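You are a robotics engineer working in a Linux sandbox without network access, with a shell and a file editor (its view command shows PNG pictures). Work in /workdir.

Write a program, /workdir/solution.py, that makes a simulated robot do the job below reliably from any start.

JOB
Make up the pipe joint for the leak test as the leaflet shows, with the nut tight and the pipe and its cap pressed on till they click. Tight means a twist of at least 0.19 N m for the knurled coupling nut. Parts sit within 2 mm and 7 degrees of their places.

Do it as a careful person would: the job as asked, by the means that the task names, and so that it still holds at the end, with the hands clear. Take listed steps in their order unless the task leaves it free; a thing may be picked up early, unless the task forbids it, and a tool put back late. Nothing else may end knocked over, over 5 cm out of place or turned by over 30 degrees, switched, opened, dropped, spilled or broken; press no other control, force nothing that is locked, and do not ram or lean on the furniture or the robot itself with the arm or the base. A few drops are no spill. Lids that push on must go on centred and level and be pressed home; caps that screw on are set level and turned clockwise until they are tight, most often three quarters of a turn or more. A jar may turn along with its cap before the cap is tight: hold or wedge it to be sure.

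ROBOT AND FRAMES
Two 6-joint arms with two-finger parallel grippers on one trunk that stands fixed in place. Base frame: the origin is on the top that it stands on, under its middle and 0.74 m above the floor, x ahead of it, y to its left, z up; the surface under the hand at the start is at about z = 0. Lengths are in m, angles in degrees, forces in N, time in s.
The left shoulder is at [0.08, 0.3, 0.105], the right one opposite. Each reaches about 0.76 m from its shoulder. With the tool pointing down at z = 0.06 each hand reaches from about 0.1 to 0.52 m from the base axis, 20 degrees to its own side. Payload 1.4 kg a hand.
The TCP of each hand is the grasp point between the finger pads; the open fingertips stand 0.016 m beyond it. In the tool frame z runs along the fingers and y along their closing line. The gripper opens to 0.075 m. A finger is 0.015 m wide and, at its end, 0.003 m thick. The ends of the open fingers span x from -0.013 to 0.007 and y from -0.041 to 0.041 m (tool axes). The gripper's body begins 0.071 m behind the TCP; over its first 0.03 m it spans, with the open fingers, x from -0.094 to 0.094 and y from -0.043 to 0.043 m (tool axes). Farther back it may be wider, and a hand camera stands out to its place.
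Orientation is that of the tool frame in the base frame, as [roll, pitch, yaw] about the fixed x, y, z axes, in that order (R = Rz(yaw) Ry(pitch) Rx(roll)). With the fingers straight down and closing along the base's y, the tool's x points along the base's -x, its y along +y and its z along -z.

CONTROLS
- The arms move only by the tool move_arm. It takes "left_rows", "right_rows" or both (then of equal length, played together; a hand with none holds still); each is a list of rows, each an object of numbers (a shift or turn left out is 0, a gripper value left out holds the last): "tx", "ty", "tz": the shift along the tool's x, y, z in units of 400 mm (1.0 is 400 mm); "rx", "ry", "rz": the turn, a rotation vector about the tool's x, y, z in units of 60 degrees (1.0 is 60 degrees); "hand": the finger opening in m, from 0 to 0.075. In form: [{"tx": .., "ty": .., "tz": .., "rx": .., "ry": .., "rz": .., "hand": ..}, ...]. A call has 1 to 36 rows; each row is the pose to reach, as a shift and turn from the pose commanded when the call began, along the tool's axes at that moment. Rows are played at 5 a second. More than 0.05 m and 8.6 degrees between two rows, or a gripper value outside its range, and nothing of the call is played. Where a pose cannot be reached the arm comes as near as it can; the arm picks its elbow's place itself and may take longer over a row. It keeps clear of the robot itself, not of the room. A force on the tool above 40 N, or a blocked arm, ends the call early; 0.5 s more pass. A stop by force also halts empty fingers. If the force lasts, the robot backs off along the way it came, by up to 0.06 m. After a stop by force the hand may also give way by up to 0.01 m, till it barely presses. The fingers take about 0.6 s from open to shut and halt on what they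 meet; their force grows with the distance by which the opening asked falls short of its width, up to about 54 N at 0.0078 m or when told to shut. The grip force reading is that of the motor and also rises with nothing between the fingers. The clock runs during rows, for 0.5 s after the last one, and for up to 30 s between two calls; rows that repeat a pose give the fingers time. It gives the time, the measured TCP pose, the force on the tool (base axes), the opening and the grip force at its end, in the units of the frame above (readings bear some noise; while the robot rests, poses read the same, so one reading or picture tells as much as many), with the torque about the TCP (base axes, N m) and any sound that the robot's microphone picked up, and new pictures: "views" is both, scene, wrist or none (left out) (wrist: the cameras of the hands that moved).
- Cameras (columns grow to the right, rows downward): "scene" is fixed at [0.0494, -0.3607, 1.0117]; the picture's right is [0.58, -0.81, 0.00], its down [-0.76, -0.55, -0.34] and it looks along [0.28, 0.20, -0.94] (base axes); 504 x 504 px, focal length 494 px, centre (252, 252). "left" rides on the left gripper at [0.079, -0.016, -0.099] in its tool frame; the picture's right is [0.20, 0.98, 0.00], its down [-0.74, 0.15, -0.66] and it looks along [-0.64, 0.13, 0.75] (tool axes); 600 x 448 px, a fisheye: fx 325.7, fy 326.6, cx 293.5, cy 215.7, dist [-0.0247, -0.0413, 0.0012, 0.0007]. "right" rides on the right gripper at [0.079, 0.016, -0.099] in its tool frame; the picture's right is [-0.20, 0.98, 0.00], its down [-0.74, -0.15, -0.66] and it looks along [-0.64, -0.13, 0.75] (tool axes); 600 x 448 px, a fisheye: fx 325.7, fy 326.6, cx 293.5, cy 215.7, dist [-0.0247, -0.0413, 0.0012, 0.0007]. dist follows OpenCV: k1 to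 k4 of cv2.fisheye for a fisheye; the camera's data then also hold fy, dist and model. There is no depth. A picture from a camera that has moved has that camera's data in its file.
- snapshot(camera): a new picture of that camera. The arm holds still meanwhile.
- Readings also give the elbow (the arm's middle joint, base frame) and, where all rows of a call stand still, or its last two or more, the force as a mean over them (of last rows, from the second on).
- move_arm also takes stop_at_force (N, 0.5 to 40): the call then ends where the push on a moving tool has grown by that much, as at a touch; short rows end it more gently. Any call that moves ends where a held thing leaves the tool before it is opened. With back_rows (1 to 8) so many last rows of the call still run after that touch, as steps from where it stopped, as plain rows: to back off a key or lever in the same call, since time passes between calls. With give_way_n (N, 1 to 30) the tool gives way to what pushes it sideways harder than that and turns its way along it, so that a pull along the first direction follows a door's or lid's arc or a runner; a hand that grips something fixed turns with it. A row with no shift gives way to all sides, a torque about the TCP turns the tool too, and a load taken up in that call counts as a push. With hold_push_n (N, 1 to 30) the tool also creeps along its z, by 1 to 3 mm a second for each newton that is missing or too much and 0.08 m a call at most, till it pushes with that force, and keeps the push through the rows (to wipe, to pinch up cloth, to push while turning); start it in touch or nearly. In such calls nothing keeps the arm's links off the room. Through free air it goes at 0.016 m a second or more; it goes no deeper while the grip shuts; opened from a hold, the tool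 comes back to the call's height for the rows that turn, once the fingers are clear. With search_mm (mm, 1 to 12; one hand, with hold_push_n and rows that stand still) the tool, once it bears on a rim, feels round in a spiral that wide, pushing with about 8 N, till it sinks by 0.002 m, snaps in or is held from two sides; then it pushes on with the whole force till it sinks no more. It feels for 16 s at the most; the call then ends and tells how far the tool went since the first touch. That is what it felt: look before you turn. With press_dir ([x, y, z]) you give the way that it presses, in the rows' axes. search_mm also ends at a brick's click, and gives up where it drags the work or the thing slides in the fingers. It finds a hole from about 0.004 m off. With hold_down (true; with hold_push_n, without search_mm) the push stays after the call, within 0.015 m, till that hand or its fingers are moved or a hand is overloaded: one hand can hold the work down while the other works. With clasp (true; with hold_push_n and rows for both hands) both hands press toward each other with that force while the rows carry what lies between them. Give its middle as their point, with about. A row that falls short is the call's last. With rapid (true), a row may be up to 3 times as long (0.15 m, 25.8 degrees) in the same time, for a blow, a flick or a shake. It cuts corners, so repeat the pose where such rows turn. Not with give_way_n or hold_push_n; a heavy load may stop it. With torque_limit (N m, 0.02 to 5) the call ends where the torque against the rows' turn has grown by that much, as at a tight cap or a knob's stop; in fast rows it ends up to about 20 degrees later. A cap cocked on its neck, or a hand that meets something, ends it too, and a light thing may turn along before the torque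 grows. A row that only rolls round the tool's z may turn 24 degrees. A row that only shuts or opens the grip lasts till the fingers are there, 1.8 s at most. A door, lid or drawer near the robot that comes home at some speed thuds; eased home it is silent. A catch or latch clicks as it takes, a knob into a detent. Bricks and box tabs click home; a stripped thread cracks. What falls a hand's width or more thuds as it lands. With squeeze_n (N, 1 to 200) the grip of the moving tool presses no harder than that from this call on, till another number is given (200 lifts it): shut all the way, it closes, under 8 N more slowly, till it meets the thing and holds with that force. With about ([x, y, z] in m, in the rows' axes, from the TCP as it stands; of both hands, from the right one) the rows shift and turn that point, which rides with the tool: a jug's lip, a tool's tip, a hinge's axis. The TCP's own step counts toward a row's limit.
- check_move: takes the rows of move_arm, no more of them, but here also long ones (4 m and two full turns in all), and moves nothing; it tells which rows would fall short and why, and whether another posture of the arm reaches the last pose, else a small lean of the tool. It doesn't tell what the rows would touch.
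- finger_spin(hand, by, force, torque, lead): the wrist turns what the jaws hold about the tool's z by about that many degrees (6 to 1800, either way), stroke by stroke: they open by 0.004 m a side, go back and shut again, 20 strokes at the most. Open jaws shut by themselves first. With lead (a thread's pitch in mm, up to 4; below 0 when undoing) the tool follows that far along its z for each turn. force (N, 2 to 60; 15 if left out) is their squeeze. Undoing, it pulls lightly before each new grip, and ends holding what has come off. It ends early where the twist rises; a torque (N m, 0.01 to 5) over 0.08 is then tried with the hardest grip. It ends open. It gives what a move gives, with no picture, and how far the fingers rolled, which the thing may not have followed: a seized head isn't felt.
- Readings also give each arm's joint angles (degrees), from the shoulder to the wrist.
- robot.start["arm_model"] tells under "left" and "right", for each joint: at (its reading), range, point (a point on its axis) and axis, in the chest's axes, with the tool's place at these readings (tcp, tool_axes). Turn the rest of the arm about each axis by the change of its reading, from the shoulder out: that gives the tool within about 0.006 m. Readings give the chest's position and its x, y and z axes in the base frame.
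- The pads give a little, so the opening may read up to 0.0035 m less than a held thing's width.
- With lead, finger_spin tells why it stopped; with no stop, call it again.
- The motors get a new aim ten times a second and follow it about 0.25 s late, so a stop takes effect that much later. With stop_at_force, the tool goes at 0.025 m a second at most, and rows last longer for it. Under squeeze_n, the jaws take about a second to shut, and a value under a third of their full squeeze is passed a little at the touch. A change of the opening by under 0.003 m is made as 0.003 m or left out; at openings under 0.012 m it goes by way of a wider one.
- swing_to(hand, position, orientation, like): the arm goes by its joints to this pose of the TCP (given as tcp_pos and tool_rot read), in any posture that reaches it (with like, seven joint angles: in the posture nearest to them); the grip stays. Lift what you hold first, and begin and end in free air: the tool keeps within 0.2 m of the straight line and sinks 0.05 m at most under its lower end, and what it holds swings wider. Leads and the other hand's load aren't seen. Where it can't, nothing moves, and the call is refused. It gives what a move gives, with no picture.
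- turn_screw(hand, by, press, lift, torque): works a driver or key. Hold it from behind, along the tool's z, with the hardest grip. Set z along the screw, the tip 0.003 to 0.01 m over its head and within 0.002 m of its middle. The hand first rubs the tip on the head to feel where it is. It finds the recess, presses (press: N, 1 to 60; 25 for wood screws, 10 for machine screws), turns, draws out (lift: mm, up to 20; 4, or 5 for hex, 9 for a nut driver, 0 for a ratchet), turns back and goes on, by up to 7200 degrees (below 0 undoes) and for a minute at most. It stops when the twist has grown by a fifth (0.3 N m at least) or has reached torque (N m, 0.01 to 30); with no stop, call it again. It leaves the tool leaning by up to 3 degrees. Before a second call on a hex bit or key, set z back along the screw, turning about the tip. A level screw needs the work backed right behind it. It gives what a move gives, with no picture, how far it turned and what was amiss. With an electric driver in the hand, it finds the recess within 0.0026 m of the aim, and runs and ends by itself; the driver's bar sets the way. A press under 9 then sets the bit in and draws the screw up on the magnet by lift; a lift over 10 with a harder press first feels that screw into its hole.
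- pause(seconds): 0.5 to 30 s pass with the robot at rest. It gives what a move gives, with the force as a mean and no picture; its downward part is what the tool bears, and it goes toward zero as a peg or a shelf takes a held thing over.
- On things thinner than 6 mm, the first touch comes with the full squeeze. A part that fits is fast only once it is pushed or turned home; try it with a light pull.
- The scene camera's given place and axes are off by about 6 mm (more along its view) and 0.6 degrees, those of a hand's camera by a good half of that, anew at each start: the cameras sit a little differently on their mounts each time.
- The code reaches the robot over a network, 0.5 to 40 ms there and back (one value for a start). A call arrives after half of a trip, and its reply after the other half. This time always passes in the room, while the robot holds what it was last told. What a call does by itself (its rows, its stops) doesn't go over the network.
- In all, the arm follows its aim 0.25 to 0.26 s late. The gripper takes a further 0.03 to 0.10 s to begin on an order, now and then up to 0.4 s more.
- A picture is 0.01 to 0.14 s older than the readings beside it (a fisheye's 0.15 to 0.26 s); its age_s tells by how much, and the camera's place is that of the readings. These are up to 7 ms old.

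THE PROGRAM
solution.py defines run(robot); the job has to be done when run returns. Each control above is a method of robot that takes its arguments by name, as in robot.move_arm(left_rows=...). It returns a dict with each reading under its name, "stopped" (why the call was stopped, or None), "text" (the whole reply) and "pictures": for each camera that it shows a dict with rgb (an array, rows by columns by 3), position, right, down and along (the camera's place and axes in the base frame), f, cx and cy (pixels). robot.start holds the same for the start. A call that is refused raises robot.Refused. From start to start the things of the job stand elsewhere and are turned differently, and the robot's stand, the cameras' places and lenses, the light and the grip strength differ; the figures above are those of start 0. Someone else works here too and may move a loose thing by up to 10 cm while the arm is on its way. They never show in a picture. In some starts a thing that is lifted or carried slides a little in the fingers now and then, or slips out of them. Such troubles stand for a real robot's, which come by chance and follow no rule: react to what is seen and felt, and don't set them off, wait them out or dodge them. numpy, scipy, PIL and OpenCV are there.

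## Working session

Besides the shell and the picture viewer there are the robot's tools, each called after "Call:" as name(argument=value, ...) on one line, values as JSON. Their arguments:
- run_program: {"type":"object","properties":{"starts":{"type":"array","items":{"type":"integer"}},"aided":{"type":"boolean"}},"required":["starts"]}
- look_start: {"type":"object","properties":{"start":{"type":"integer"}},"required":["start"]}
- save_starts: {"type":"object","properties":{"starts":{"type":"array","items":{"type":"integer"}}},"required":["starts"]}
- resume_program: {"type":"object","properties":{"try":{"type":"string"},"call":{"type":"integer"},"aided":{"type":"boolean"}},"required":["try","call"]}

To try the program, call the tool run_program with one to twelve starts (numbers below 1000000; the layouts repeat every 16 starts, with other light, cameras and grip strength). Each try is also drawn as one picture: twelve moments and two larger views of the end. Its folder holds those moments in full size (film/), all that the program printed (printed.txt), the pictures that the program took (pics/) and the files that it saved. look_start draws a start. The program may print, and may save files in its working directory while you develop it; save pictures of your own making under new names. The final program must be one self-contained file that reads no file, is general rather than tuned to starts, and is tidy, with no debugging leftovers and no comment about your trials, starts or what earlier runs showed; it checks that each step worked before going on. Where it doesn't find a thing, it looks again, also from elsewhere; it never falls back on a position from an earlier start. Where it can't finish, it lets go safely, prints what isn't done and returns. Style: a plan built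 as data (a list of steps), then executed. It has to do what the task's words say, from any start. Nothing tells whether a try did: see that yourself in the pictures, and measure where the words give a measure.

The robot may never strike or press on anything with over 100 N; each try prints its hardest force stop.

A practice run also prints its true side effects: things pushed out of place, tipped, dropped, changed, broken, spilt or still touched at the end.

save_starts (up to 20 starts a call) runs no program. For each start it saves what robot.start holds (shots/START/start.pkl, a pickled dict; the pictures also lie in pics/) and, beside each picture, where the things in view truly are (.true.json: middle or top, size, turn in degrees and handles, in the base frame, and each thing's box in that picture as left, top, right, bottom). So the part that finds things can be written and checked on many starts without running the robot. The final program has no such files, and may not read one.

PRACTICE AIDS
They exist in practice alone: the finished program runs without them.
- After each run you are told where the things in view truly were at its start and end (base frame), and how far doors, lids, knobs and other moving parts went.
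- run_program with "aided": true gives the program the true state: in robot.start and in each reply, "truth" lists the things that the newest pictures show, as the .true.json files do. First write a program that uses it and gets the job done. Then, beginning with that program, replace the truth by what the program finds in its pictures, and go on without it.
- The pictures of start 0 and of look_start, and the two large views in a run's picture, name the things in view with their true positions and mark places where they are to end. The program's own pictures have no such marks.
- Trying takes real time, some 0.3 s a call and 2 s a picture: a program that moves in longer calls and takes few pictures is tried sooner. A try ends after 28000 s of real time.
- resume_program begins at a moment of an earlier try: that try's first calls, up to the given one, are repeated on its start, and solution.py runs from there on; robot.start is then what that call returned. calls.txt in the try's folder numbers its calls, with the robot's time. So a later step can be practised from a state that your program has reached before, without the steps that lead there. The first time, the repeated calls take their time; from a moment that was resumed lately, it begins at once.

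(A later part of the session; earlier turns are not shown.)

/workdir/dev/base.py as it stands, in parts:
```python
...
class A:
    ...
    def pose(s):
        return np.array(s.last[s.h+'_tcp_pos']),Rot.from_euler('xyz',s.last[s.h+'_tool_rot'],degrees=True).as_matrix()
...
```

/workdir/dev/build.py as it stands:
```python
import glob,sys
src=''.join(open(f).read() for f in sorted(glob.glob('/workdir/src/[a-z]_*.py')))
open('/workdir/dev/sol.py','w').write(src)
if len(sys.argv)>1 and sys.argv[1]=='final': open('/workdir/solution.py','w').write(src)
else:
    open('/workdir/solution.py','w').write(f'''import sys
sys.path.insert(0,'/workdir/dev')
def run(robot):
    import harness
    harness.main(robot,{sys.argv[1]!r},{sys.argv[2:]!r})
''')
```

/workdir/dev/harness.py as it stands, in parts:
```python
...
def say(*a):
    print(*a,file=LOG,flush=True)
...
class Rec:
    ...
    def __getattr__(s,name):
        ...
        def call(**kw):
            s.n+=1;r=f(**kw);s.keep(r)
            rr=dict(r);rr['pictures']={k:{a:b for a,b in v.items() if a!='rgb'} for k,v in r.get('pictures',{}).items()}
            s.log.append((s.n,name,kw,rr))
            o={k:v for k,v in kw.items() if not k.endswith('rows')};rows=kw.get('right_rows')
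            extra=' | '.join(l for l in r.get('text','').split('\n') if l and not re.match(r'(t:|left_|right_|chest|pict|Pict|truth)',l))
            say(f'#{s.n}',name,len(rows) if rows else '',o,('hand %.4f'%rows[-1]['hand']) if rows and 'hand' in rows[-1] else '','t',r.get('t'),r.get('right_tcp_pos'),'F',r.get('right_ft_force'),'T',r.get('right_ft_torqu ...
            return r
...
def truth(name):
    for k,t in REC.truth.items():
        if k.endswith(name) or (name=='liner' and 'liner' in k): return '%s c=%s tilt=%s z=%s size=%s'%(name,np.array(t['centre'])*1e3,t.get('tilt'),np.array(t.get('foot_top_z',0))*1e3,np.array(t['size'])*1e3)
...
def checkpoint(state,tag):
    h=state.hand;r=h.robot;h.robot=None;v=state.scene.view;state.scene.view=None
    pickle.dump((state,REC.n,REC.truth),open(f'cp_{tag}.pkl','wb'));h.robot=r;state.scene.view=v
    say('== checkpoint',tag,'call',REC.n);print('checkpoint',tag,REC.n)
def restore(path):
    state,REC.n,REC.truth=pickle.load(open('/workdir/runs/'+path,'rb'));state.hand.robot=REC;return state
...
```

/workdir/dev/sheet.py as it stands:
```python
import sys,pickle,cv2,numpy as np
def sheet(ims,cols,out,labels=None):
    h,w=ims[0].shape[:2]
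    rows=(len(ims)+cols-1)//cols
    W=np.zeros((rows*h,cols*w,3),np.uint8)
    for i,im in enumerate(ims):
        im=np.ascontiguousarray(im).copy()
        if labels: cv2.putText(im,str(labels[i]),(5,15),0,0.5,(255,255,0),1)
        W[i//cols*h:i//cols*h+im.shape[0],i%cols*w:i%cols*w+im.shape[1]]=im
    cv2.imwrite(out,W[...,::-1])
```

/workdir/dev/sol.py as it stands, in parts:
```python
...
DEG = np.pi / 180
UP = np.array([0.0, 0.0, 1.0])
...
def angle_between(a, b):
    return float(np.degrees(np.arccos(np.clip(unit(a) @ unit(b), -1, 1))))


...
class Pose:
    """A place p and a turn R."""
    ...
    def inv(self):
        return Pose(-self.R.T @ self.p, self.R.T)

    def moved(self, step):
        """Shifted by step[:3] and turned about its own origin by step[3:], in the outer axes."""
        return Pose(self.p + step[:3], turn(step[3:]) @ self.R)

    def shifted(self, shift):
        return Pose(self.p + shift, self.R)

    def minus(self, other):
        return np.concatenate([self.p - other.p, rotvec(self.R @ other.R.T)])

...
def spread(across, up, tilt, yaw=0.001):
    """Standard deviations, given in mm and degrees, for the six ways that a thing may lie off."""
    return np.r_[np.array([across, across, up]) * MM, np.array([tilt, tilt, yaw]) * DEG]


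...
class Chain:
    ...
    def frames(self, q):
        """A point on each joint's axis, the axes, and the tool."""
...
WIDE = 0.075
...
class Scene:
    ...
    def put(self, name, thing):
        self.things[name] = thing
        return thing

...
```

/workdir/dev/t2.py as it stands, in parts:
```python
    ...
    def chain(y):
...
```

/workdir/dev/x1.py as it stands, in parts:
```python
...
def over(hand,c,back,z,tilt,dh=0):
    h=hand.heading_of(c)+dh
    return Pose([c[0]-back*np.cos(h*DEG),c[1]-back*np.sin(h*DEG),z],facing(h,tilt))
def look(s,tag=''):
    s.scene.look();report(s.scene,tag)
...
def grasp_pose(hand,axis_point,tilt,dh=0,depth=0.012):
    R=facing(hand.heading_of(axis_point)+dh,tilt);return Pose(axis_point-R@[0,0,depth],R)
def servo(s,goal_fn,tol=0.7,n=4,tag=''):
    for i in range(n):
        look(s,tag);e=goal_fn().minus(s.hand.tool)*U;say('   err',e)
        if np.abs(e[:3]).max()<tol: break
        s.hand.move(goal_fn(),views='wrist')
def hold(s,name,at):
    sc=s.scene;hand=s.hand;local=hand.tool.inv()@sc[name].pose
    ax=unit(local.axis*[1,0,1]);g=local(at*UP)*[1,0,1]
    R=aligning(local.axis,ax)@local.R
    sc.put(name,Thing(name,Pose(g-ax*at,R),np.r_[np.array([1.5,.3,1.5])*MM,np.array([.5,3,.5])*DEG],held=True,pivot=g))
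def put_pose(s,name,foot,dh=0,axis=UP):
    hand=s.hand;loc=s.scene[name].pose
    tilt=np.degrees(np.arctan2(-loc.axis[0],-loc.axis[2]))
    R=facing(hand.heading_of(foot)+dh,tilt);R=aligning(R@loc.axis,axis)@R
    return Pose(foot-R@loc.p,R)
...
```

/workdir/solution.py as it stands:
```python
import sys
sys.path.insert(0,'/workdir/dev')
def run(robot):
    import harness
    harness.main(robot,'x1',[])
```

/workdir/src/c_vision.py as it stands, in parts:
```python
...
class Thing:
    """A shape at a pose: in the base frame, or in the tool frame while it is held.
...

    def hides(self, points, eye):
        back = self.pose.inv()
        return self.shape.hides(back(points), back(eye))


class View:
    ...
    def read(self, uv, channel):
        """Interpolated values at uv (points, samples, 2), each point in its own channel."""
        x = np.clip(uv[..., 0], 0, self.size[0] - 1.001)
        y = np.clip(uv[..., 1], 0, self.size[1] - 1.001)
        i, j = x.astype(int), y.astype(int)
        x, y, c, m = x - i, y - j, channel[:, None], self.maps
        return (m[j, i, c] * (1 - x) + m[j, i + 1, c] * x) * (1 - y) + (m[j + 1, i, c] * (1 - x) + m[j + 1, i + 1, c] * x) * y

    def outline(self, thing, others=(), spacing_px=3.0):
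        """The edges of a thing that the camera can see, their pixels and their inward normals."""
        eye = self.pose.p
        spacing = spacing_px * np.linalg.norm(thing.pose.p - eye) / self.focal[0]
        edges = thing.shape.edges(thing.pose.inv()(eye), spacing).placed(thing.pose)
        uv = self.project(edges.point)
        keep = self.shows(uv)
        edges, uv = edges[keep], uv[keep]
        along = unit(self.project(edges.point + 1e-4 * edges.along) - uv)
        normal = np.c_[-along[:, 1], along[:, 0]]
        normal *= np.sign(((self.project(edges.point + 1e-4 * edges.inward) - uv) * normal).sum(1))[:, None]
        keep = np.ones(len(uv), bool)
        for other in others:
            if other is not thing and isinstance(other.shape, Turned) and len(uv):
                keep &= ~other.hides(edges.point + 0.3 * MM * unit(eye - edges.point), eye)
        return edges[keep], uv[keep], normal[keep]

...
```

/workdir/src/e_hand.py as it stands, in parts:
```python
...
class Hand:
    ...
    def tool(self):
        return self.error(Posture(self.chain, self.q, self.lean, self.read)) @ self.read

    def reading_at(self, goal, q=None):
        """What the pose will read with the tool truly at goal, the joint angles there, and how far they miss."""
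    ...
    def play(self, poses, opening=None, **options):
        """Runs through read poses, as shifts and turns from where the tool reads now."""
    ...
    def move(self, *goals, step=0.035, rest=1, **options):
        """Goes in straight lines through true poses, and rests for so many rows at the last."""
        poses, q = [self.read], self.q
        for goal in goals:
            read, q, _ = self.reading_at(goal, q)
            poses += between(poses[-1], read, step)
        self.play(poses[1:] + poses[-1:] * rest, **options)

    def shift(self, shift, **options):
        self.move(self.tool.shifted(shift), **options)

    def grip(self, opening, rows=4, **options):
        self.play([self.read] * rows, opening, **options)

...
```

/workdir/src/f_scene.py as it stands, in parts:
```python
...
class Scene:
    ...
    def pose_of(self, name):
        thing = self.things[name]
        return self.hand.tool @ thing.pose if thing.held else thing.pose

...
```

Call:
run_program(starts=[0], aided=true)

```text
start 0: the program ran to its end; ended at 55 s after 28 calls; force stops 0; side effects: cf pipe is still touched; picture: runs/006_start0/film.png
truly, at the start (base frame, m): fitting stand middle [0.38, -0.2, 0.043], turned -90.0 degrees; rubber seal middle [0.35, 0.04, 0.023], turned -90.0 degrees; thrust ring middle [0.382, 0.107, 0.014], turned 161.0 degrees; grip ring middle [0.44, 0.04, 0.023], turned -90.0 degrees; pipe liner middle [0.44, 0.12, 0.022], turned -90.0 degrees; marked pipe middle [0.434, -0.521, 0.068], turned -91.0 degrees; knurled coupling nut middle [0.346, -0.444, 0.029], turned -91.0 degrees; push-on cap middle [0.436, -0.44, 0.031], turned -91.0 degrees; coupling board middle [0.385, -0.48, 0.014], turned -91.0 degrees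; pipe joint leaflet middle [0.62, -0.204, 0.133], turned -92.0 degrees; ring board middle [0.395, 0.08, 0.012], turned -90.0 degrees
truly, at the end (base frame, m): fitting stand middle [0.38, -0.2, 0.043], turned -90.0 degrees; rubber seal middle [0.35, 0.04, 0.023], turned -90.0 degrees; thrust ring middle [0.382, 0.107, 0.014], turned 161.0 degrees; grip ring middle [0.44, 0.04, 0.023], turned -90.0 degrees; pipe liner middle [0.44, 0.12, 0.022], turned -90.0 degrees; marked pipe middle [0.367, -0.2, 0.101], turned -44.0 degrees; knurled coupling nut middle [0.346, -0.444, 0.029], turned -91.0 degrees; push-on cap middle [0.436, -0.44, 0.031], turned -91.0 degrees; ring board middle [0.395, 0.08, 0.012], turned -90.0 degrees; pipe joint leaflet middle [0.62, -0.204, 0.133], turned -92.0 degrees; coupling board middle [0.385, -0.48, 0.014], turned -91.0 degrees
checkpoint survey 8
checkpoint pipe_over 21
checkpoint pipe_end 28
```

```bash
cd /workdir/runs/006_start0; cat log.txt; cat calls.txt | head -20; cat > /workdir/dev/ov.py <<'E'
import sys,glob,cv2,os
from sheet import sheet
d=sorted(glob.glob('/workdir/runs/%03d_start%s'%(int(sys.argv[1].split('_')[0]),sys.argv[1].split('_')[1] if '_' in sys.argv[1] else '*')))[0]
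a=sys.argv[2:];crop=False;raw=False
if a and a[0]=='c': crop=True;a=a[1:]
fs=[f'{d}/ov_{int(n):03d}.jpg' for n in a] or sorted(glob.glob(d+'/ov_*.jpg'))[-6:]
ims=[cv2.imread(f)[...,::-1] for f in fs]
if crop: sheet([i[100:500,250:650] for i in ims],4,'/workdir/pics/o.png',[os.path.basename(f) for f in fs])
else: sheet([cv2.resize(i,None,fx=.85,fy=.85,interpolation=cv2.INTER_AREA) for i in ims],2,'/workdir/pics/o.png')
E
cd /workdir/dev; python ov.py 6 1 5 7 12 20 28
```

```text
   look start slack [0. 0. 0. 0. 0. 0.] 
mount [ 2.58  1.35  2.01 -0.19  0.19 -0.1 ] 1.0
#1 move_arm 9 {'views': 'wrist'}  t 2.8 [0.2436, -0.2412, 0.1947] F [0.2, -0.8, 0.3] T [0.02, -0.04, 0.02] o 0.0749 0.0 right joints allow a turn about the tool's z of: [110.0, -110.0]
   look  slack [0. 0. 0. 0. 0. 0.] 
True
   look  slack [-0.   -0.    0.02  0.   -0.   -0.  ] stand:0.69/108
#2 move_arm 5 {'views': 'wrist'}  t 4.8 [0.3356, -0.2094, 0.1572] F [-1.6, 0.2, -1.0] T [-0.04, -0.01, -0.01] o 0.0749 0.1 right joints allow a turn about the tool's z of: [120.0, -120.0]
   look  slack [-0.02  0.01  0.02 -0.03 -0.02  0.06] stand:0.76/158
#3 move_arm 4 {'views': 'wrist'}  t 6.2 [0.3523, -0.1995, 0.1453] F [1.2, 0.4, 1.4] T [0.02, 0.03, -0.01] o 0.0749 0.1 right joints allow a turn about the tool's z of: [120.0, -120.0]
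   look  slack [ 0.02 -0.08 -0.08  0.01  0.    0.03] stand:0.75/156
#4 move_arm 7 {'views': 'wrist'}  t 8.2 [0.3544, -0.2136, 0.1474] F [-3.9, -0.2, -2.5] T [0.01, -0.05, -0.03] o 0.0749 0.1 right joints allow a turn about the tool's z of: [160.0, -80.0]
   look  slack [-0.18 -0.02 -0.19  0.04  0.03 -0.01] stand:0.77/130
#5 move_arm 7 {'views': 'wrist'}  t 10.2 [0.2715, -0.042, 0.178] F [-2.0, -1.7, -1.5] T [0.03, 0.01, 0.03] o 0.0749 0.1 right joints allow a turn about the tool's z of: [120.0, -120.0]
   look  slack [ 0.08  0.06  0.11 -0.02  0.01  0.02] stand:0.71/47
True
seal True
thrust ring True
grip ring True
liner True
   look  slack [ 0.19  0.13  0.11 -0.06  0.06  0.06] stand:0.71/47 ring board:1.00/83 seal:1.00/71 thrust ring:0.67/29 grip ring:1.00/56 liner:1.00/41
#6 move_arm 3 {'views': 'wrist'}  t 13.2 [0.2317, -0.0118, 0.1713] F [2.2, 1.2, 1.3] T [-0.01, 0.01, 0.07] o 0.0749 0.1 right joints allow a turn about the tool's z of: [120.0, -120.0]
   look  slack [ 0.13 -0.06  0.06 -0.08  0.05  0.03] stand:0.75/21 ring board:0.98/84 seal:1.00/27 thrust ring:0.53/45 grip ring:1.00/24 liner:1.00/40
   look  slack [ 0.13 -0.06  0.06 -0.08  0.05  0.03] stand:0.75/21 ring board:0.98/84 seal:1.00/27 thrust ring:0.53/45 grip ring:1.00/24 liner:1.00/40
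#7 move_arm 14 {'views': 'wrist'}  t 16.7 [0.2724, -0.4141, 0.1785] F [-0.8, 1.6, -2.1] T [-0.01, 0.05, -0.01] o 0.0749 0.1 right joints allow a turn about the tool's z of: [130.0, -120.0]
   look  slack [-0.24  0.05 -0.24 -0.07  0.13  0.08] stand:0.74/20
True
pipe True
nut True
cap True
   look  slack [-0.15  0.06 -0.12 -0.03  0.21  0.07] stand:0.74/20 coupling board:0.98/87 pipe:0.97/104 nut:1.00/115 cap:0.97/61
#8 move_arm 3 {'views': 'wrist'}  t 21.5 [0.2877, -0.3833, 0.1664] F [1.0, -1.0, 0.0] T [0.0, 0.03, 0.03] o 0.0749 0.1 right joints allow a turn about the tool's z of: [130.0, -120.0]
   look  slack [ 0.38 -0.04  0.2   0.04 -0.05  0.  ] stand:0.72/62 coupling board:0.99/87 pipe:0.97/103 nut:0.98/119 cap:0.95/82
   look  slack [ 0.38 -0.04  0.2   0.04 -0.05  0.  ] stand:0.72/62 coupling board:0.99/87 pipe:0.97/103 nut:0.98/119 cap:0.95/82
stand [ 378.66 -200.92    0.  ] [0.78 0.96 0.28 0.09 0.09 0.2 ] stand c=[ 380. -200.   43.] tilt=0 z=[ 0. 85.] size=[130. 156.  85.]
ring board [407.03  79.74   0.01] [1.19 1.12 0.29 0.09 0.09 0.21] ring board c=[395.  80.  12.] tilt=0 z=[ 0. 24.] size=[170. 190.  24.]
seal [362.38  40.15  20.16] [1.39 1.28 1.41 0.29 0.29 0.  ] seal c=[350.  40.  23.] tilt=0 z=[20. 25.] size=[34. 34.  5.]
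thrust ring [359.66  38.16  14.35] [1.62 1.37 1.76 0.29 0.29 0.  ] thrust ring c=[382. 107.  14.] tilt=0 z=[ 8. 20.] size=[34. 34. 12.]
grip ring [454.45  40.74  14.65] [1.94 1.51 1.53 0.29 0.29 0.  ] grip ring c=[440.  40.  23.] tilt=0 z=[16. 29.] size=[35. 35. 13.]
liner [452.97 120.08   8.01] [2.4  2.12 1.8  0.29 0.29 0.  ] liner c=[440. 120.  22.] tilt=0 z=[ 8. 35.] size=[25. 25. 27.]
coupling board [ 396.26 -481.93   -0.03] [1.11 0.99 0.29 0.09 0.09 0.21] coupling board c=[ 385. -480.   14.] tilt=0 z=[ 0. 28.] size=[170. 190.  28.]
pipe [ 445.76 -522.55    8.52] [1.35 1.21 0.71 0.2  0.23 0.  ] pipe c=[ 434. -521.   68.] tilt=0 z=[  8. 128.] size=[ 25.  25. 120.]
nut [ 356.28 -445.37    8.89] [1.01 0.91 0.75 0.23 0.25 0.  ] nut c=[ 346. -444.   29.] tilt=0 z=[ 8. 50.] size=[54. 54. 42.]
cap [ 446.28 -442.01    8.92] [1.49 1.19 1.14 0.25 0.27 0.  ] cap c=[ 436. -440.   31.] tilt=0 z=[ 8. 54.] size=[39. 39. 46.]
[-0.   -0.88 -0.17 -0.38  0.35  1.19  0.    0.16  0.08  0.53  0.19 -0.   -0.16 -0.05 -0.01  0.01 -0.01  0.02]
== checkpoint survey call 8
#9 move_arm 7 {'views': 'wrist'}  t 23.8 [0.4165, -0.5069, 0.1574] F [-1.7, 1.4, -0.9] T [0.01, 0.03, 0.0] o 0.0749 0.0 right joints allow a turn about the tool's z of: [120.0, -120.0]
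   look  slack [ 0.11 -0.07  0.23 -0.   -0.06 -0.05] coupling board:1.00/65 pipe:0.98/163 cap:0.84/50
#10 move_arm 5 {'views': 'wrist'}  t 25.6 [0.4373, -0.524, 0.1119] F [-0.2, -0.7, 0.1] T [0.03, 0.06, -0.01] o 0.0749 0.0 right joints allow a turn about the tool's z of: [120.0, -120.0]
   look  slack [ 0.08 -0.15 -0.09  0.02 -0.05 -0.06] coupling board:1.00/75 pipe:0.93/199 cap:0.89/59
   err [-3.23  1.47 -2.68  0.16  0.7   0.02]
#11 move_arm 2 {'views': 'wrist'}  t 26.8 [0.4342, -0.5224, 0.1067] F [-0.1, -0.8, 0.1] T [0.05, 0.02, 0.01] o 0.0749 0.1 right joints allow a turn about the tool's z of: [120.0, -120.0]
   look  slack [ 0.09 -0.27 -0.14  0.03 -0.08 -0.06] coupling board:1.00/79 pipe:0.95/205 cap:0.89/80
   err [-0.    0.48  2.63 -0.02 -0.1   0.33]
#12 move_arm 2 {'views': 'wrist'}  t 28.0 [0.4335, -0.5216, 0.1068] F [-1.4, 0.1, -1.1] T [0.0, 0.0, -0.05] o 0.0749 0.1 right joints allow a turn about the tool's z of: [120.0, -120.0]
   look  slack [-0.11 -0.45 -0.22 -0.   -0.04 -0.09] coupling board:1.00/79 pipe:0.94/202 cap:0.86/79
   err [ 0.99 -0.03  2.76 -0.1  -0.34  0.28]
#13 move_arm 2 {'views': 'wrist'}  t 29.2 [0.4347, -0.5219, 0.1091] F [-0.7, 0.7, -1.2] T [0.02, -0.02, -0.03] o 0.0749 0.1 right joints allow a turn about the tool's z of: [120.0, -120.0]
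   look  slack [ 0.03 -0.48  0.03 -0.01 -0.07 -0.08] coupling board:1.00/79 pipe:0.90/193 cap:0.89/77
   err [-0.03  0.84  0.21  0.14 -0.08  0.1 ]
#14 move_arm 4 {'squeeze_n': 40} hand 0.0000 t 32.4 [0.4349, -0.5221, 0.1115] F [-0.4, 0.2, -0.6] T [-0.01, -0.06, 0.0] o 0.0243 32.5 right joints allow a turn about the tool's z of: [120.0, -120.0]
#15 snapshot  {'camera': 'right'}  t None None F None T None o None None taken
   look gripped slack [ 0.02 -0.31 -0.11 -0.04 -0.01 -0.06] coupling board:1.00/78 pipe:0.76/160 cap:0.93/77
pipe c=[ 434. -521.   68.] tilt=0 z=[  8. 128.] size=[ 25.  25. 120.]
#16 move_arm 8 {'views': 'wrist'}  t 34.8 [0.4347, -0.5213, 0.1618] F [1.7, -1.8, 1.6] T [0.01, 0.0, -0.01] o 0.0239 32.3 right joints allow a turn about the tool's z of: [120.0, -120.0]
   look lifted slack [ 0.07  0.04  0.03  0.02 -0.02 -0.01] coupling board:1.00/43 pipe:0.82/173
pipe c=[ 434. -521.  118.] tilt=0 z=[ 58. 178.] size=[ 25.  25. 120.] [ 446.53 -521.83   58.57] [-0.43 -0.01 -0.9 ]
#17 move_arm 14 {'views': 'wrist'}  t 38.3 [0.3651, -0.2031, 0.2119] F [-1.4, -0.8, -0.6] T [-0.01, 0.05, -0.03] o 0.0239 32.3 right joints allow a turn about the tool's z of: [120.0, -120.0]
   look  slack [-0.15  0.12  0.35 -0.08  0.01 -0.05] stand:0.76/92 ring board:1.00/47 seal:1.00/25 thrust ring:0.50/13 grip ring:1.00/54 liner:0.86/32 coupling board:1.00/24 pipe:0.81/171 cap:0.95/56
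#18 move_arm 2 {'views': 'wrist'}  t 39.6 [0.3697, -0.1977, 0.1947] F [0.4, 0.1, 1.4] T [-0.01, 0.04, -0.02] o 0.0239 31.8 right joints allow a turn about the tool's z of: [120.0, -120.0]
   look  slack [-0.23  0.54  0.26 -0.05  0.02  0.04] stand:0.72/98 ring board:1.00/49 seal:1.00/29 thrust ring:0.52/14 grip ring:1.00/55 liner:0.87/33 coupling board:1.00/19 pipe:0.75/158 cap:0.92/36
   err [-1.91 -2.24 -0.8  -0.03 -0.05 -0.52]
#19 move_arm 2 {'views': 'wrist'}  t 41.0 [0.3679, -0.1998, 0.1926] F [2.1, 1.3, 2.4] T [0.0, 0.04, -0.01] o 0.0239 31.9 right joints allow a turn about the tool's z of: [120.0, -120.0]
   look  slack [-0.16  0.88  0.17 -0.01  0.05  0.11] stand:0.70/98 ring board:1.00/49 seal:1.00/26 thrust ring:0.53/16 grip ring:1.00/55 liner:0.89/34 coupling board:1.00/19 pipe:0.75/158 cap:0.92/40
   err [-0.05 -0.91  1.32  0.22  0.01 -0.55]
#20 move_arm 2 {'views': 'wrist'}  t 42.3 [0.3676, -0.1997, 0.1925] F [-0.1, -0.3, -0.3] T [-0.01, 0.0, 0.02] o 0.0239 33.0 right joints allow a turn about the tool's z of: [120.0, -120.0]
   look  slack [-0.25  0.84  0.02 -0.01  0.01  0.18] stand:0.72/102 ring board:1.00/49 seal:1.00/28 thrust ring:0.44/13 grip ring:1.00/55 liner:0.87/33 coupling board:1.00/19 pipe:0.75/157 cap:0.93/41
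   err [ 0.43 -1.09  1.48  0.09 -0.08 -0.21]
#21 move_arm 2 {'views': 'wrist'}  t 43.6 [0.3683, -0.2011, 0.1946] F [-0.4, 0.1, -2.2] T [-0.06, -0.03, 0.06] o 0.0239 32.9 right joints allow a turn about the tool's z of: [120.0, -120.0]
   look  slack [-0.01  0.35 -0.17 -0.02  0.01  0.07] stand:0.71/98 ring board:1.00/48 seal:1.00/27 thrust ring:0.68/19 grip ring:1.00/55 liner:0.87/33 coupling board:1.00/20 pipe:0.75/156 cap:0.95/42
   err [-0.15  0.03 -0.38  0.04  0.11 -0.04]
pipe c=[ 366. -201.  152.] tilt=0 z=[ 92. 212.] size=[ 25.  25. 120.] stand c=[ 380. -200.   43.] tilt=0 z=[ 0. 85.] size=[130. 156.  85.]
== checkpoint pipe_over call 21
#22 move_arm 5 {'views': 'wrist'}  t 45.4 [0.3678, -0.2009, 0.1831] F [0.7, 1.6, 1.3] T [-0.02, 0.06, 0.0] o 0.0239 31.9 right joints allow a turn about the tool's z of: [120.0, -120.0]
   look 0.08 slack [-0.2  -0.07  0.4  -0.01  0.03  0.03] stand:0.69/101 ring board:1.00/50 seal:1.00/25 thrust ring:0.48/14 grip ring:1.00/57 liner:0.89/34 coupling board:1.00/20 pipe:0.78/164 cap:0.95/45
    [-0.56 -0.45 81.49] pipe c=[ 366. -201.  140.] tilt=0 z=[ 80. 200.] size=[ 25.  25. 120.]
#23 move_arm 4 {'views': 'wrist'}  t 47.1 [0.3679, -0.2009, 0.1738] F [0.6, 0.1, 1.0] T [-0.01, -0.02, 0.01] o 0.0239 31.9 right joints allow a turn about the tool's z of: [120.0, -120.0]
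   look 0.072 slack [-0.14  0.15  0.05  0.   -0.    0.05] stand:0.69/107 ring board:1.00/49 seal:1.00/24 thrust ring:0.53/15 grip ring:1.00/57 liner:0.89/34 coupling board:1.00/20 pipe:0.74/155 cap:0.94/44
    [-0.23 -0.2  71.82] pipe c=[ 366. -201.  131.] tilt=0 z=[ 71. 191.] size=[ 25.  25. 120.]
#24 move_arm 3 {'views': 'wrist'}  t 48.6 [0.3685, -0.2007, 0.1692] F [0.2, 0.2, 1.8] T [-0.03, 0.05, -0.02] o 0.0239 32.2 right joints allow a turn about the tool's z of: [120.0, -120.0]
   look 0.066 slack [-0.06 -0.24  0.22 -0.02 -0.02 -0.04] stand:0.68/108 ring board:1.00/49 seal:1.00/25 thrust ring:0.63/16 grip ring:1.00/57 liner:0.89/34 coupling board:1.00/21 pipe:0.73/153 cap:0.93/41
    [ 1.08  0.27 67.38] pipe c=[ 367. -200.  126.] tilt=0 z=[ 66. 187.] size=[ 25.  25. 120.]
#25 move_arm 3 {'views': 'wrist'}  t 50.0 [0.3684, -0.2008, 0.1619] F [0.8, 0.9, 0.1] T [0.0, 0.0, -0.02] o 0.0239 31.5 right joints allow a turn about the tool's z of: [120.0, -120.0]
   look 0.06 slack [-0.06  0.01 -0.    0.01 -0.01 -0.02] stand:0.67/110 ring board:1.00/50 seal:1.00/26 thrust ring:0.53/14 grip ring:1.00/57 liner:0.90/36 coupling board:1.00/22 pipe:0.70/146 cap:0.93/41
    [ 1.06  0.45 59.82] pipe c=[ 366. -200.  119.] tilt=0 z=[ 59. 179.] size=[ 25.  25. 120.]
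#26 move_arm 4 {'views': 'wrist'}  t 51.8 [0.3683, -0.2007, 0.153] F [2.6, 1.6, 2.0] T [-0.01, 0.03, -0.01] o 0.0239 32.3 right joints allow a turn about the tool's z of: [120.0, -120.0]
   look 0.05 slack [-0.01 -0.68  0.34  0.04 -0.04 -0.09] stand:0.69/117 ring board:1.00/50 seal:1.00/25 thrust ring:0.44/12 grip ring:1.00/58 liner:0.90/37 coupling board:1.00/21 pipe:0.65/137 cap:0.93/38
    [ 0.77  0.55 51.24] pipe c=[ 366. -201.  110.] tilt=0 z=[ 50. 170.] size=[ 25.  25. 120.]
#27 move_arm 4 {'views': 'wrist'}  t 53.5 [0.3683, -0.2001, 0.1439] F [0.8, -0.1, 2.2] T [-0.01, 0.07, 0.03] o 0.0239 32.0 right joints allow a turn about the tool's z of: [120.0, -120.0]
   look 0.04 slack [ 0.13 -0.41  0.12  0.05 -0.03 -0.06] stand:0.71/125 ring board:1.00/50 seal:1.00/25 thrust ring:0.59/17 grip ring:1.00/58 liner:0.93/38 coupling board:1.00/22 pipe:0.57/120 cap:0.92/38
    [ 1.26  0.77 41.89] pipe c=[ 367. -200.  101.] tilt=0 z=[ 41. 161.] size=[ 25.  25. 120.]
#28 move_arm 4 {'views': 'wrist'}  t 55.2 [0.3685, -0.1996, 0.1436] F [-0.1, 0.2, 7.8] T [0.0, 0.2, 0.0] o 0.0239 32.1 right joints allow a turn about the tool's z of: [120.0, -120.0]
   look 0.03 slack [ 0.17 -0.27  0.44  0.09 -0.05 -0.05] stand:0.71/128 ring board:1.00/50 seal:1.00/22 thrust ring:0.61/14 grip ring:1.00/58 liner:0.90/37 coupling board:1.00/21 pipe:0.46/97 cap:0.88/28
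    [ 5.26  1.95 42.08] pipe c=[ 367. -200.  101.] tilt=0 z=[ 41. 161.] size=[ 25.  25. 120.]
== checkpoint pipe_end call 28
1 2.8 s move_arm
2 4.8 s move_arm
3 6.2 s move_arm
4 8.2 s move_arm
5 10.2 s move_arm
6 13.2 s move_arm
7 16.7 s move_arm
8 21.5 s move_arm
9 23.8 s move_arm
10 25.6 s move_arm
11 26.8 s move_arm
12 28.0 s move_arm
13 29.2 s move_arm
14 32.4 s move_arm
15 32.4 s snapshot
16 34.8 s move_arm
17 38.3 s move_arm
18 39.6 s move_arm
19 41.0 s move_arm
20 42.3 s move_arm
```

View /workdir/pics/o.png

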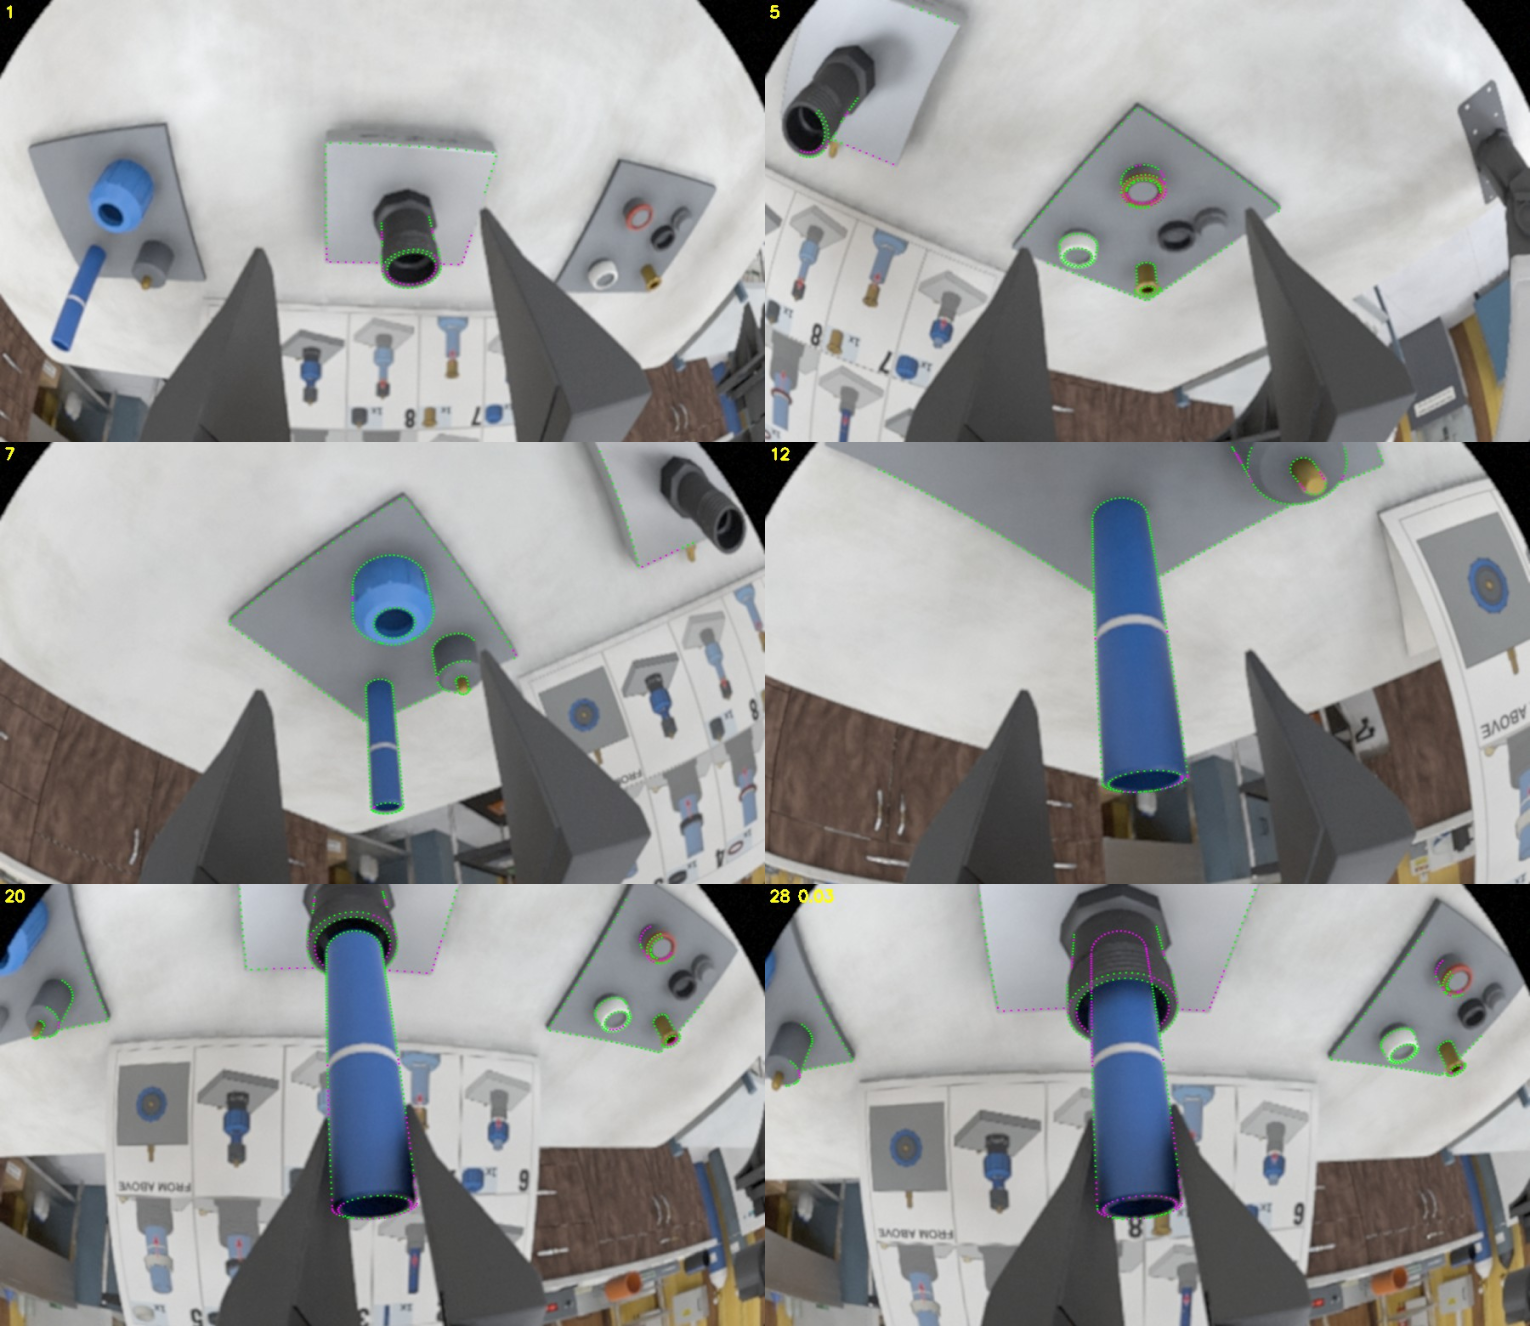

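```bash
cd /workdir; python - <<'E'
s=open('src/c_vision.py').read()
s=s.replace("if other is not thing and isinstance(other.shape, Turned) and len(uv):","if other is not thing and len(uv) and other.may_hide(thing, eye):")
s=s.replace('''    def hides(self, points, eye):
        back''','''    def may_hide(self, other, eye):
        if isinstance(self.shape, (Plate, Fingertips)):
            return False
        middles = [t.pose(t.shape.height / 2 * UP) - eye for t in (self, other)]
        sizes = [np.hypot(t.shape.radius, t.shape.height / 2) / np.linalg.norm(m) for t, m in zip((self, other), middles)]
        return angle_between(*middles) * DEG < np.arcsin(np.minimum(sizes, 1)).sum()

    def hides(self, points, eye):
        back''')
open('src/c_vision.py','w').write(s)
s=open('dev/harness.py').read()
s=s.replace("chest|pict|Pict|truth)","chest|pict|Pict|truth|right joints allow)")
open('dev/harness.py','w').write(s)
E
cat >> dev/x1.py <<'E'
def press(robot):
    s=restore('006_start0/cp_pipe_end.pkl');hand,sc=s.hand,s.scene
    hand.grip(0,squeeze_n=200)
    for i in range(7):
        hand.shift(-0.008*UP,step=0.002,rest=2,views='wrist');say(truth('pipe'),truth('stand'))
        if 'click' in hand.text: break
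    say(hand.text)
    hand.shift(0.008*(i+1)*UP,step=0.004,rest=2,views='wrist');say(truth('pipe'))
    hand.grip(WIDE,views='wrist');say(truth('pipe'))
    c=sc['stand'].pose.p
    hand.move(over(hand,c,0.04,0.19,20),views='wrist');say(truth('pipe'))
    sc.put('pipe',Thing('pipe',sc['stand'].pose.shifted(0.04*UP),spread(1,4,2)));del sc.things['thrust ring']
    look(s);say((sc['stand'].pose.inv()@sc.pose_of('pipe')).p*1e3,sc['pipe'].pose.axis)
    checkpoint(s,'pipe_in')
E
python dev/build.py x1.press
```

```text
(no output)
```

Call:
resume_program(try="006_start0", call=28, aided=true)

```text
start 0: the program ran to its end; ended at 76 s after 11 calls; force stops 0; side effects: none; picture: runs/007_start0/film.png
truly, at the start (base frame, m): fitting stand middle [0.38, -0.2, 0.043], turned -90.0 degrees; rubber seal middle [0.35, 0.04, 0.023], turned -90.0 degrees; thrust ring middle [0.382, 0.107, 0.014], turned 161.0 degrees; grip ring middle [0.44, 0.04, 0.023], turned -90.0 degrees; pipe liner middle [0.44, 0.12, 0.022], turned -90.0 degrees; marked pipe middle [0.434, -0.521, 0.068], turned -91.0 degrees; knurled coupling nut middle [0.346, -0.444, 0.029], turned -91.0 degrees; push-on cap middle [0.436, -0.44, 0.031], turned -91.0 degrees; coupling board middle [0.385, -0.48, 0.014], turned -91.0 degrees; pipe joint leaflet middle [0.62, -0.204, 0.133], turned -92.0 degrees; ring board middle [0.395, 0.08, 0.012], turned -90.0 degrees
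truly, at the end (base frame, m): fitting stand middle [0.38, -0.2, 0.043], turned -90.0 degrees; rubber seal middle [0.35, 0.04, 0.023], turned -90.0 degrees; thrust ring middle [0.382, 0.107, 0.014], turned 161.0 degrees; grip ring middle [0.44, 0.04, 0.023], turned -90.0 degrees; pipe liner middle [0.44, 0.12, 0.022], turned -90.0 degrees; marked pipe middle [0.367, -0.2, 0.1], turned -45.0 degrees; knurled coupling nut middle [0.346, -0.444, 0.029], turned -91.0 degrees; push-on cap middle [0.436, -0.44, 0.031], turned -91.0 degrees; ring board middle [0.395, 0.08, 0.012], turned -90.0 degrees; pipe joint leaflet middle [0.62, -0.204, 0.133], turned -92.0 degrees; coupling board middle [0.385, -0.48, 0.014], turned -91.0 degrees
checkpoint pipe_in 39
```

```bash
cd /workdir/runs; d=$(ls | tail -1); echo $d; cat $d/log.txt
```

```text
007_start0
#29 move_arm 4 {'squeeze_n': 200} hand 0.0000 t 56.8 [0.3686, -0.1997, 0.1435] F [-0.7, 0.8, 7.2] T [-0.04, 0.18, 0.0] o 0.0239 53.4 
#30 move_arm 6 {'views': 'wrist'}  t 58.6 [0.3691, -0.1996, 0.1432] F [-0.4, 0.3, 12.5] T [-0.09, 0.32, 0.01] o 0.0239 53.5 
pipe c=[ 367. -200.  101.] tilt=0 z=[ 41. 161.] size=[ 25.  25. 120.] stand c=[ 380. -200.   43.] tilt=0 z=[ 0. 85.] size=[130. 156.  85.]
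#31 move_arm 6 {'views': 'wrist'}  t 60.3 [0.3693, -0.1997, 0.1426] F [-2.9, -1.0, 15.2] T [-0.11, 0.34, -0.03] o 0.0239 52.6 
pipe c=[ 368. -200.  101.] tilt=0 z=[ 41. 161.] size=[ 25.  25. 120.] stand c=[ 380. -200.   43.] tilt=0 z=[ 0. 85.] size=[130. 156.  85.]
#32 move_arm 6 {'views': 'wrist'}  t 62.1 [0.37, -0.199, 0.141] F [-4.6, -2.2, 16.9] T [0.08, 0.17, 0.04] o 0.0239 53.4 heard: snap
pipe c=[ 368. -200.  100.] tilt=1 z=[ 40. 160.] size=[ 25.  25. 120.] stand c=[ 380. -200.   43.] tilt=0 z=[ 0. 85.] size=[130. 156.  85.]
#33 move_arm 6 {'views': 'wrist'}  t 63.8 [0.3705, -0.1989, 0.1379] F [-5.7, -1.9, 20.2] T [0.01, 0.2, 0.01] o 0.0239 53.6 
pipe c=[ 368. -200.  100.] tilt=1 z=[ 40. 160.] size=[ 25.  25. 120.] stand c=[ 380. -200.   43.] tilt=0 z=[ 0. 85.] size=[130. 156.  85.]
#34 move_arm 6 {'views': 'wrist'}  t 65.6 [0.3706, -0.1991, 0.1374] F [-9.0, -3.2, 24.0] T [0.09, 0.1, 0.02] o 0.0239 53.1 
pipe c=[ 368. -200.  100.] tilt=1 z=[ 40. 160.] size=[ 25.  25. 120.] stand c=[ 380. -200.   43.] tilt=0 z=[ 0. 85.] size=[130. 156.  85.]
#35 move_arm 6 {'views': 'wrist'}  t 67.3 [0.3697, -0.1995, 0.1355] F [-10.4, -2.2, 26.5] T [0.09, 0.18, -0.01] o 0.0239 53.8 
pipe c=[ 368. -200.  100.] tilt=1 z=[ 40. 160.] size=[ 25.  25. 120.] stand c=[ 380. -200.   43.] tilt=0 z=[ 0. 85.] size=[130. 156.  85.]
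#36 move_arm 6 {'views': 'wrist'}  t 69.0 [0.3694, -0.1997, 0.1346] F [-12.2, -3.2, 30.2] T [0.09, 0.21, 0.01] o 0.0239 53.3 
pipe c=[ 368. -200.  100.] tilt=1 z=[ 40. 160.] size=[ 25.  25. 120.] stand c=[ 380. -200.   43.] tilt=0 z=[ 0. 85.] size=[130. 156.  85.]
t: 69.0
left_tcp_pos: [0.398, 0.296, 0.1166]
left_tool_rot: [-179.7, -0.6, 180.0]
left_ft_force: [-0.5, 0.5, 0.6]
left_mean force: [0.16, 0.04, -0.13]
left_ft_torque: [-0.02, 0.01, -0.02]
left_opening: 0.0749
left_gripper_force: 0.0
left_joint angles: [0.5, 25.2, 0.0, 75.7, 79.6, 89.7, 0.4]
left_elbow: [0.192, 0.299, 0.344]
right_tcp_pos: [0.3694, -0.1997, 0.1346]
right_tool_rot: [-179.3, 32.4, -161.0]
right_ft_force: [-12.2, -3.2, 30.2]
right_mean force: [-12.73, -4.13, 31.61]
right_ft_torque: [0.09, 0.21, 0.01]
right_opening: 0.0239
right_gripper_force: 53.3
right_joint angles: [18.2, -8.4, 0.0, 113.4, 42.6, 90.3, -0.6]
right_elbow: [0.0422, -0.306, 0.366]
right joints allow a turn about the tool's z of: [120.0, -120.0]
chest position: [0.0, -0.0001, 0.1051]
chest axes: [[1.0, 0.0, 0.0004], [0.0, 1.0, -0.0002], [-0.0004, 0.0002, 1.0]]
#37 move_arm 17 {'views': 'wrist'}  t 73.0 [0.3705, -0.1984, 0.1411] F [-2.9, -1.8, 4.7] T [0.12, -0.09, 0.05] o 0.0239 53.2 
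pipe c=[ 368. -200.  100.] tilt=1 z=[ 40. 160.] size=[ 25.  25. 120.]
#38 move_arm 4 {'views': 'wrist'} hand 0.0750 t 74.7 [0.3688, -0.2004, 0.1297] F [-1.2, -1.0, -1.2] T [-0.01, -0.01, 0.01] o 0.0745 0.0 
pipe c=[ 367. -200.  100.] tilt=0 z=[ 40. 160.] size=[ 25.  25. 120.]
#39 move_arm 3 {'views': 'wrist'}  t 75.9 [0.3291, -0.2138, 0.1836] F [0.5, -0.8, -0.8] T [0.0, -0.03, -0.03] o 0.0745 0.1 
pipe c=[ 367. -200.  100.] tilt=0 z=[ 40. 160.] size=[ 25.  25. 120.]
   look  slack [ 0.2  -0.03  0.22  0.03  0.01 -0.04] stand:0.70/111 ring board:1.00/62 seal:1.00/72 grip ring:1.00/52 liner:0.92/34 coupling board:1.00/38 pipe:0.99/118 nut:1.00/26 cap:0.94/76
[ 0.21  0.1  40.02] [0.01 0.   1.  ]
== checkpoint pipe_in call 39
```

```bash
cd /workdir; cat >> dev/x1.py <<'E'
def dither(hand,goal,amp=(4,3,2.2,1.5,1,.5),**kw):
    read=hand.reading_at(goal)[0]
    poses=[]
    for k,a in enumerate(amp):
        q=hand.q+(-1)**k*a*0.2*DEG*np.ones(6)
        d=hand.chain.frames(q)[2].minus(hand.chain.frames(hand.q)[2])
        poses+=[read.moved(d)]
    hand.play(poses+[read,read],**kw)
def seal(robot):
    s=restore('007_start0/cp_pipe_in.pkl');hand,sc=s.hand,s.scene
    g=lambda:grasp_pose(hand,sc['seal'].pose(0.003*UP),22,depth=0.011)
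    hand.move(over(hand,sc['stand'].pose.p,0.08,0.19,20),g().shifted([0,0,0.12]),g().shifted([0,0,0.03]),views='wrist');look(s)
    hand.move(g(),views='wrist',step=0.01);servo(s,g,0.8)
    checkpoint(s,'seal_around')
    hand.grip(0.040,views='wrist');look(s)
    for o in (0.036,0.033,0.030):
        hand.grip(o,views='wrist');say(truth('seal'));look(s)
    checkpoint(s,'seal_grip')
    hold(s,'seal',0.003)
    hand.shift(0.03*UP,step=0.006,views='wrist');look(s,'lifted');say(truth('seal'),sc.pose_of('seal').p*1e3,sc['seal'].pose.axis)
    p=lambda z:put_pose(s,'seal',sc['pipe'].pose(z*UP))
    hand.move(Pose(np.r_[hand.tool.p[:2]*.8+p(.14).p[:2]*.2,p(.14).p[2]],hand.tool.R),p(.14),views='wrist');look(s)
    hand.move(p(.126),views='wrist');servo(s,lambda:p(.126));say(truth('seal'),truth('pipe'))
    checkpoint(s,'seal_over')
    for z in (.12,.114,.106,.09):
        hand.move(p(z),step=0.003,views='wrist');look(s,str(z));say('   ',(sc['pipe'].pose.inv()@sc.pose_of('seal')).p*1e3,truth('seal'))
    checkpoint(s,'seal_end')
E
python dev/build.py x1.seal
```

```text
(no output)
```

Call:
resume_program(try="007_start0", call=39, aided=true)

```text
start 0: the program ran to its end; ended at 111 s after 21 calls; force stops 0; side effects: none; picture: runs/008_start0/film.png
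truly, at the start (base frame, m): fitting stand middle [0.38, -0.2, 0.043], turned -90.0 degrees; rubber seal middle [0.35, 0.04, 0.023], turned -90.0 degrees; thrust ring middle [0.382, 0.107, 0.014], turned 161.0 degrees; grip ring middle [0.44, 0.04, 0.023], turned -90.0 degrees; pipe liner middle [0.44, 0.12, 0.022], turned -90.0 degrees; marked pipe middle [0.434, -0.521, 0.068], turned -91.0 degrees; knurled coupling nut middle [0.346, -0.444, 0.029], turned -91.0 degrees; push-on cap middle [0.436, -0.44, 0.031], turned -91.0 degrees; coupling board middle [0.385, -0.48, 0.014], turned -91.0 degrees; pipe joint leaflet middle [0.62, -0.204, 0.133], turned -92.0 degrees; ring board middle [0.395, 0.08, 0.012], turned -90.0 degrees
truly, at the end (base frame, m): fitting stand middle [0.38, -0.2, 0.043], turned -90.0 degrees; rubber seal middle [0.349, 0.039, 0.023], turned -90.0 degrees; thrust ring middle [0.382, 0.107, 0.014], turned 161.0 degrees; grip ring middle [0.44, 0.04, 0.023], turned -90.0 degrees; pipe liner middle [0.44, 0.12, 0.022], turned -90.0 degrees; marked pipe middle [0.367, -0.2, 0.1], turned -45.0 degrees; knurled coupling nut middle [0.346, -0.444, 0.029], turned -91.0 degrees; push-on cap middle [0.436, -0.44, 0.031], turned -91.0 degrees; ring board middle [0.395, 0.08, 0.012], turned -90.0 degrees; pipe joint leaflet middle [0.62, -0.204, 0.133], turned -92.0 degrees; coupling board middle [0.385, -0.48, 0.014], turned -91.0 degrees
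checkpoint seal_around 45
checkpoint seal_grip 49
checkpoint seal_over 56
checkpoint seal_end 60
```

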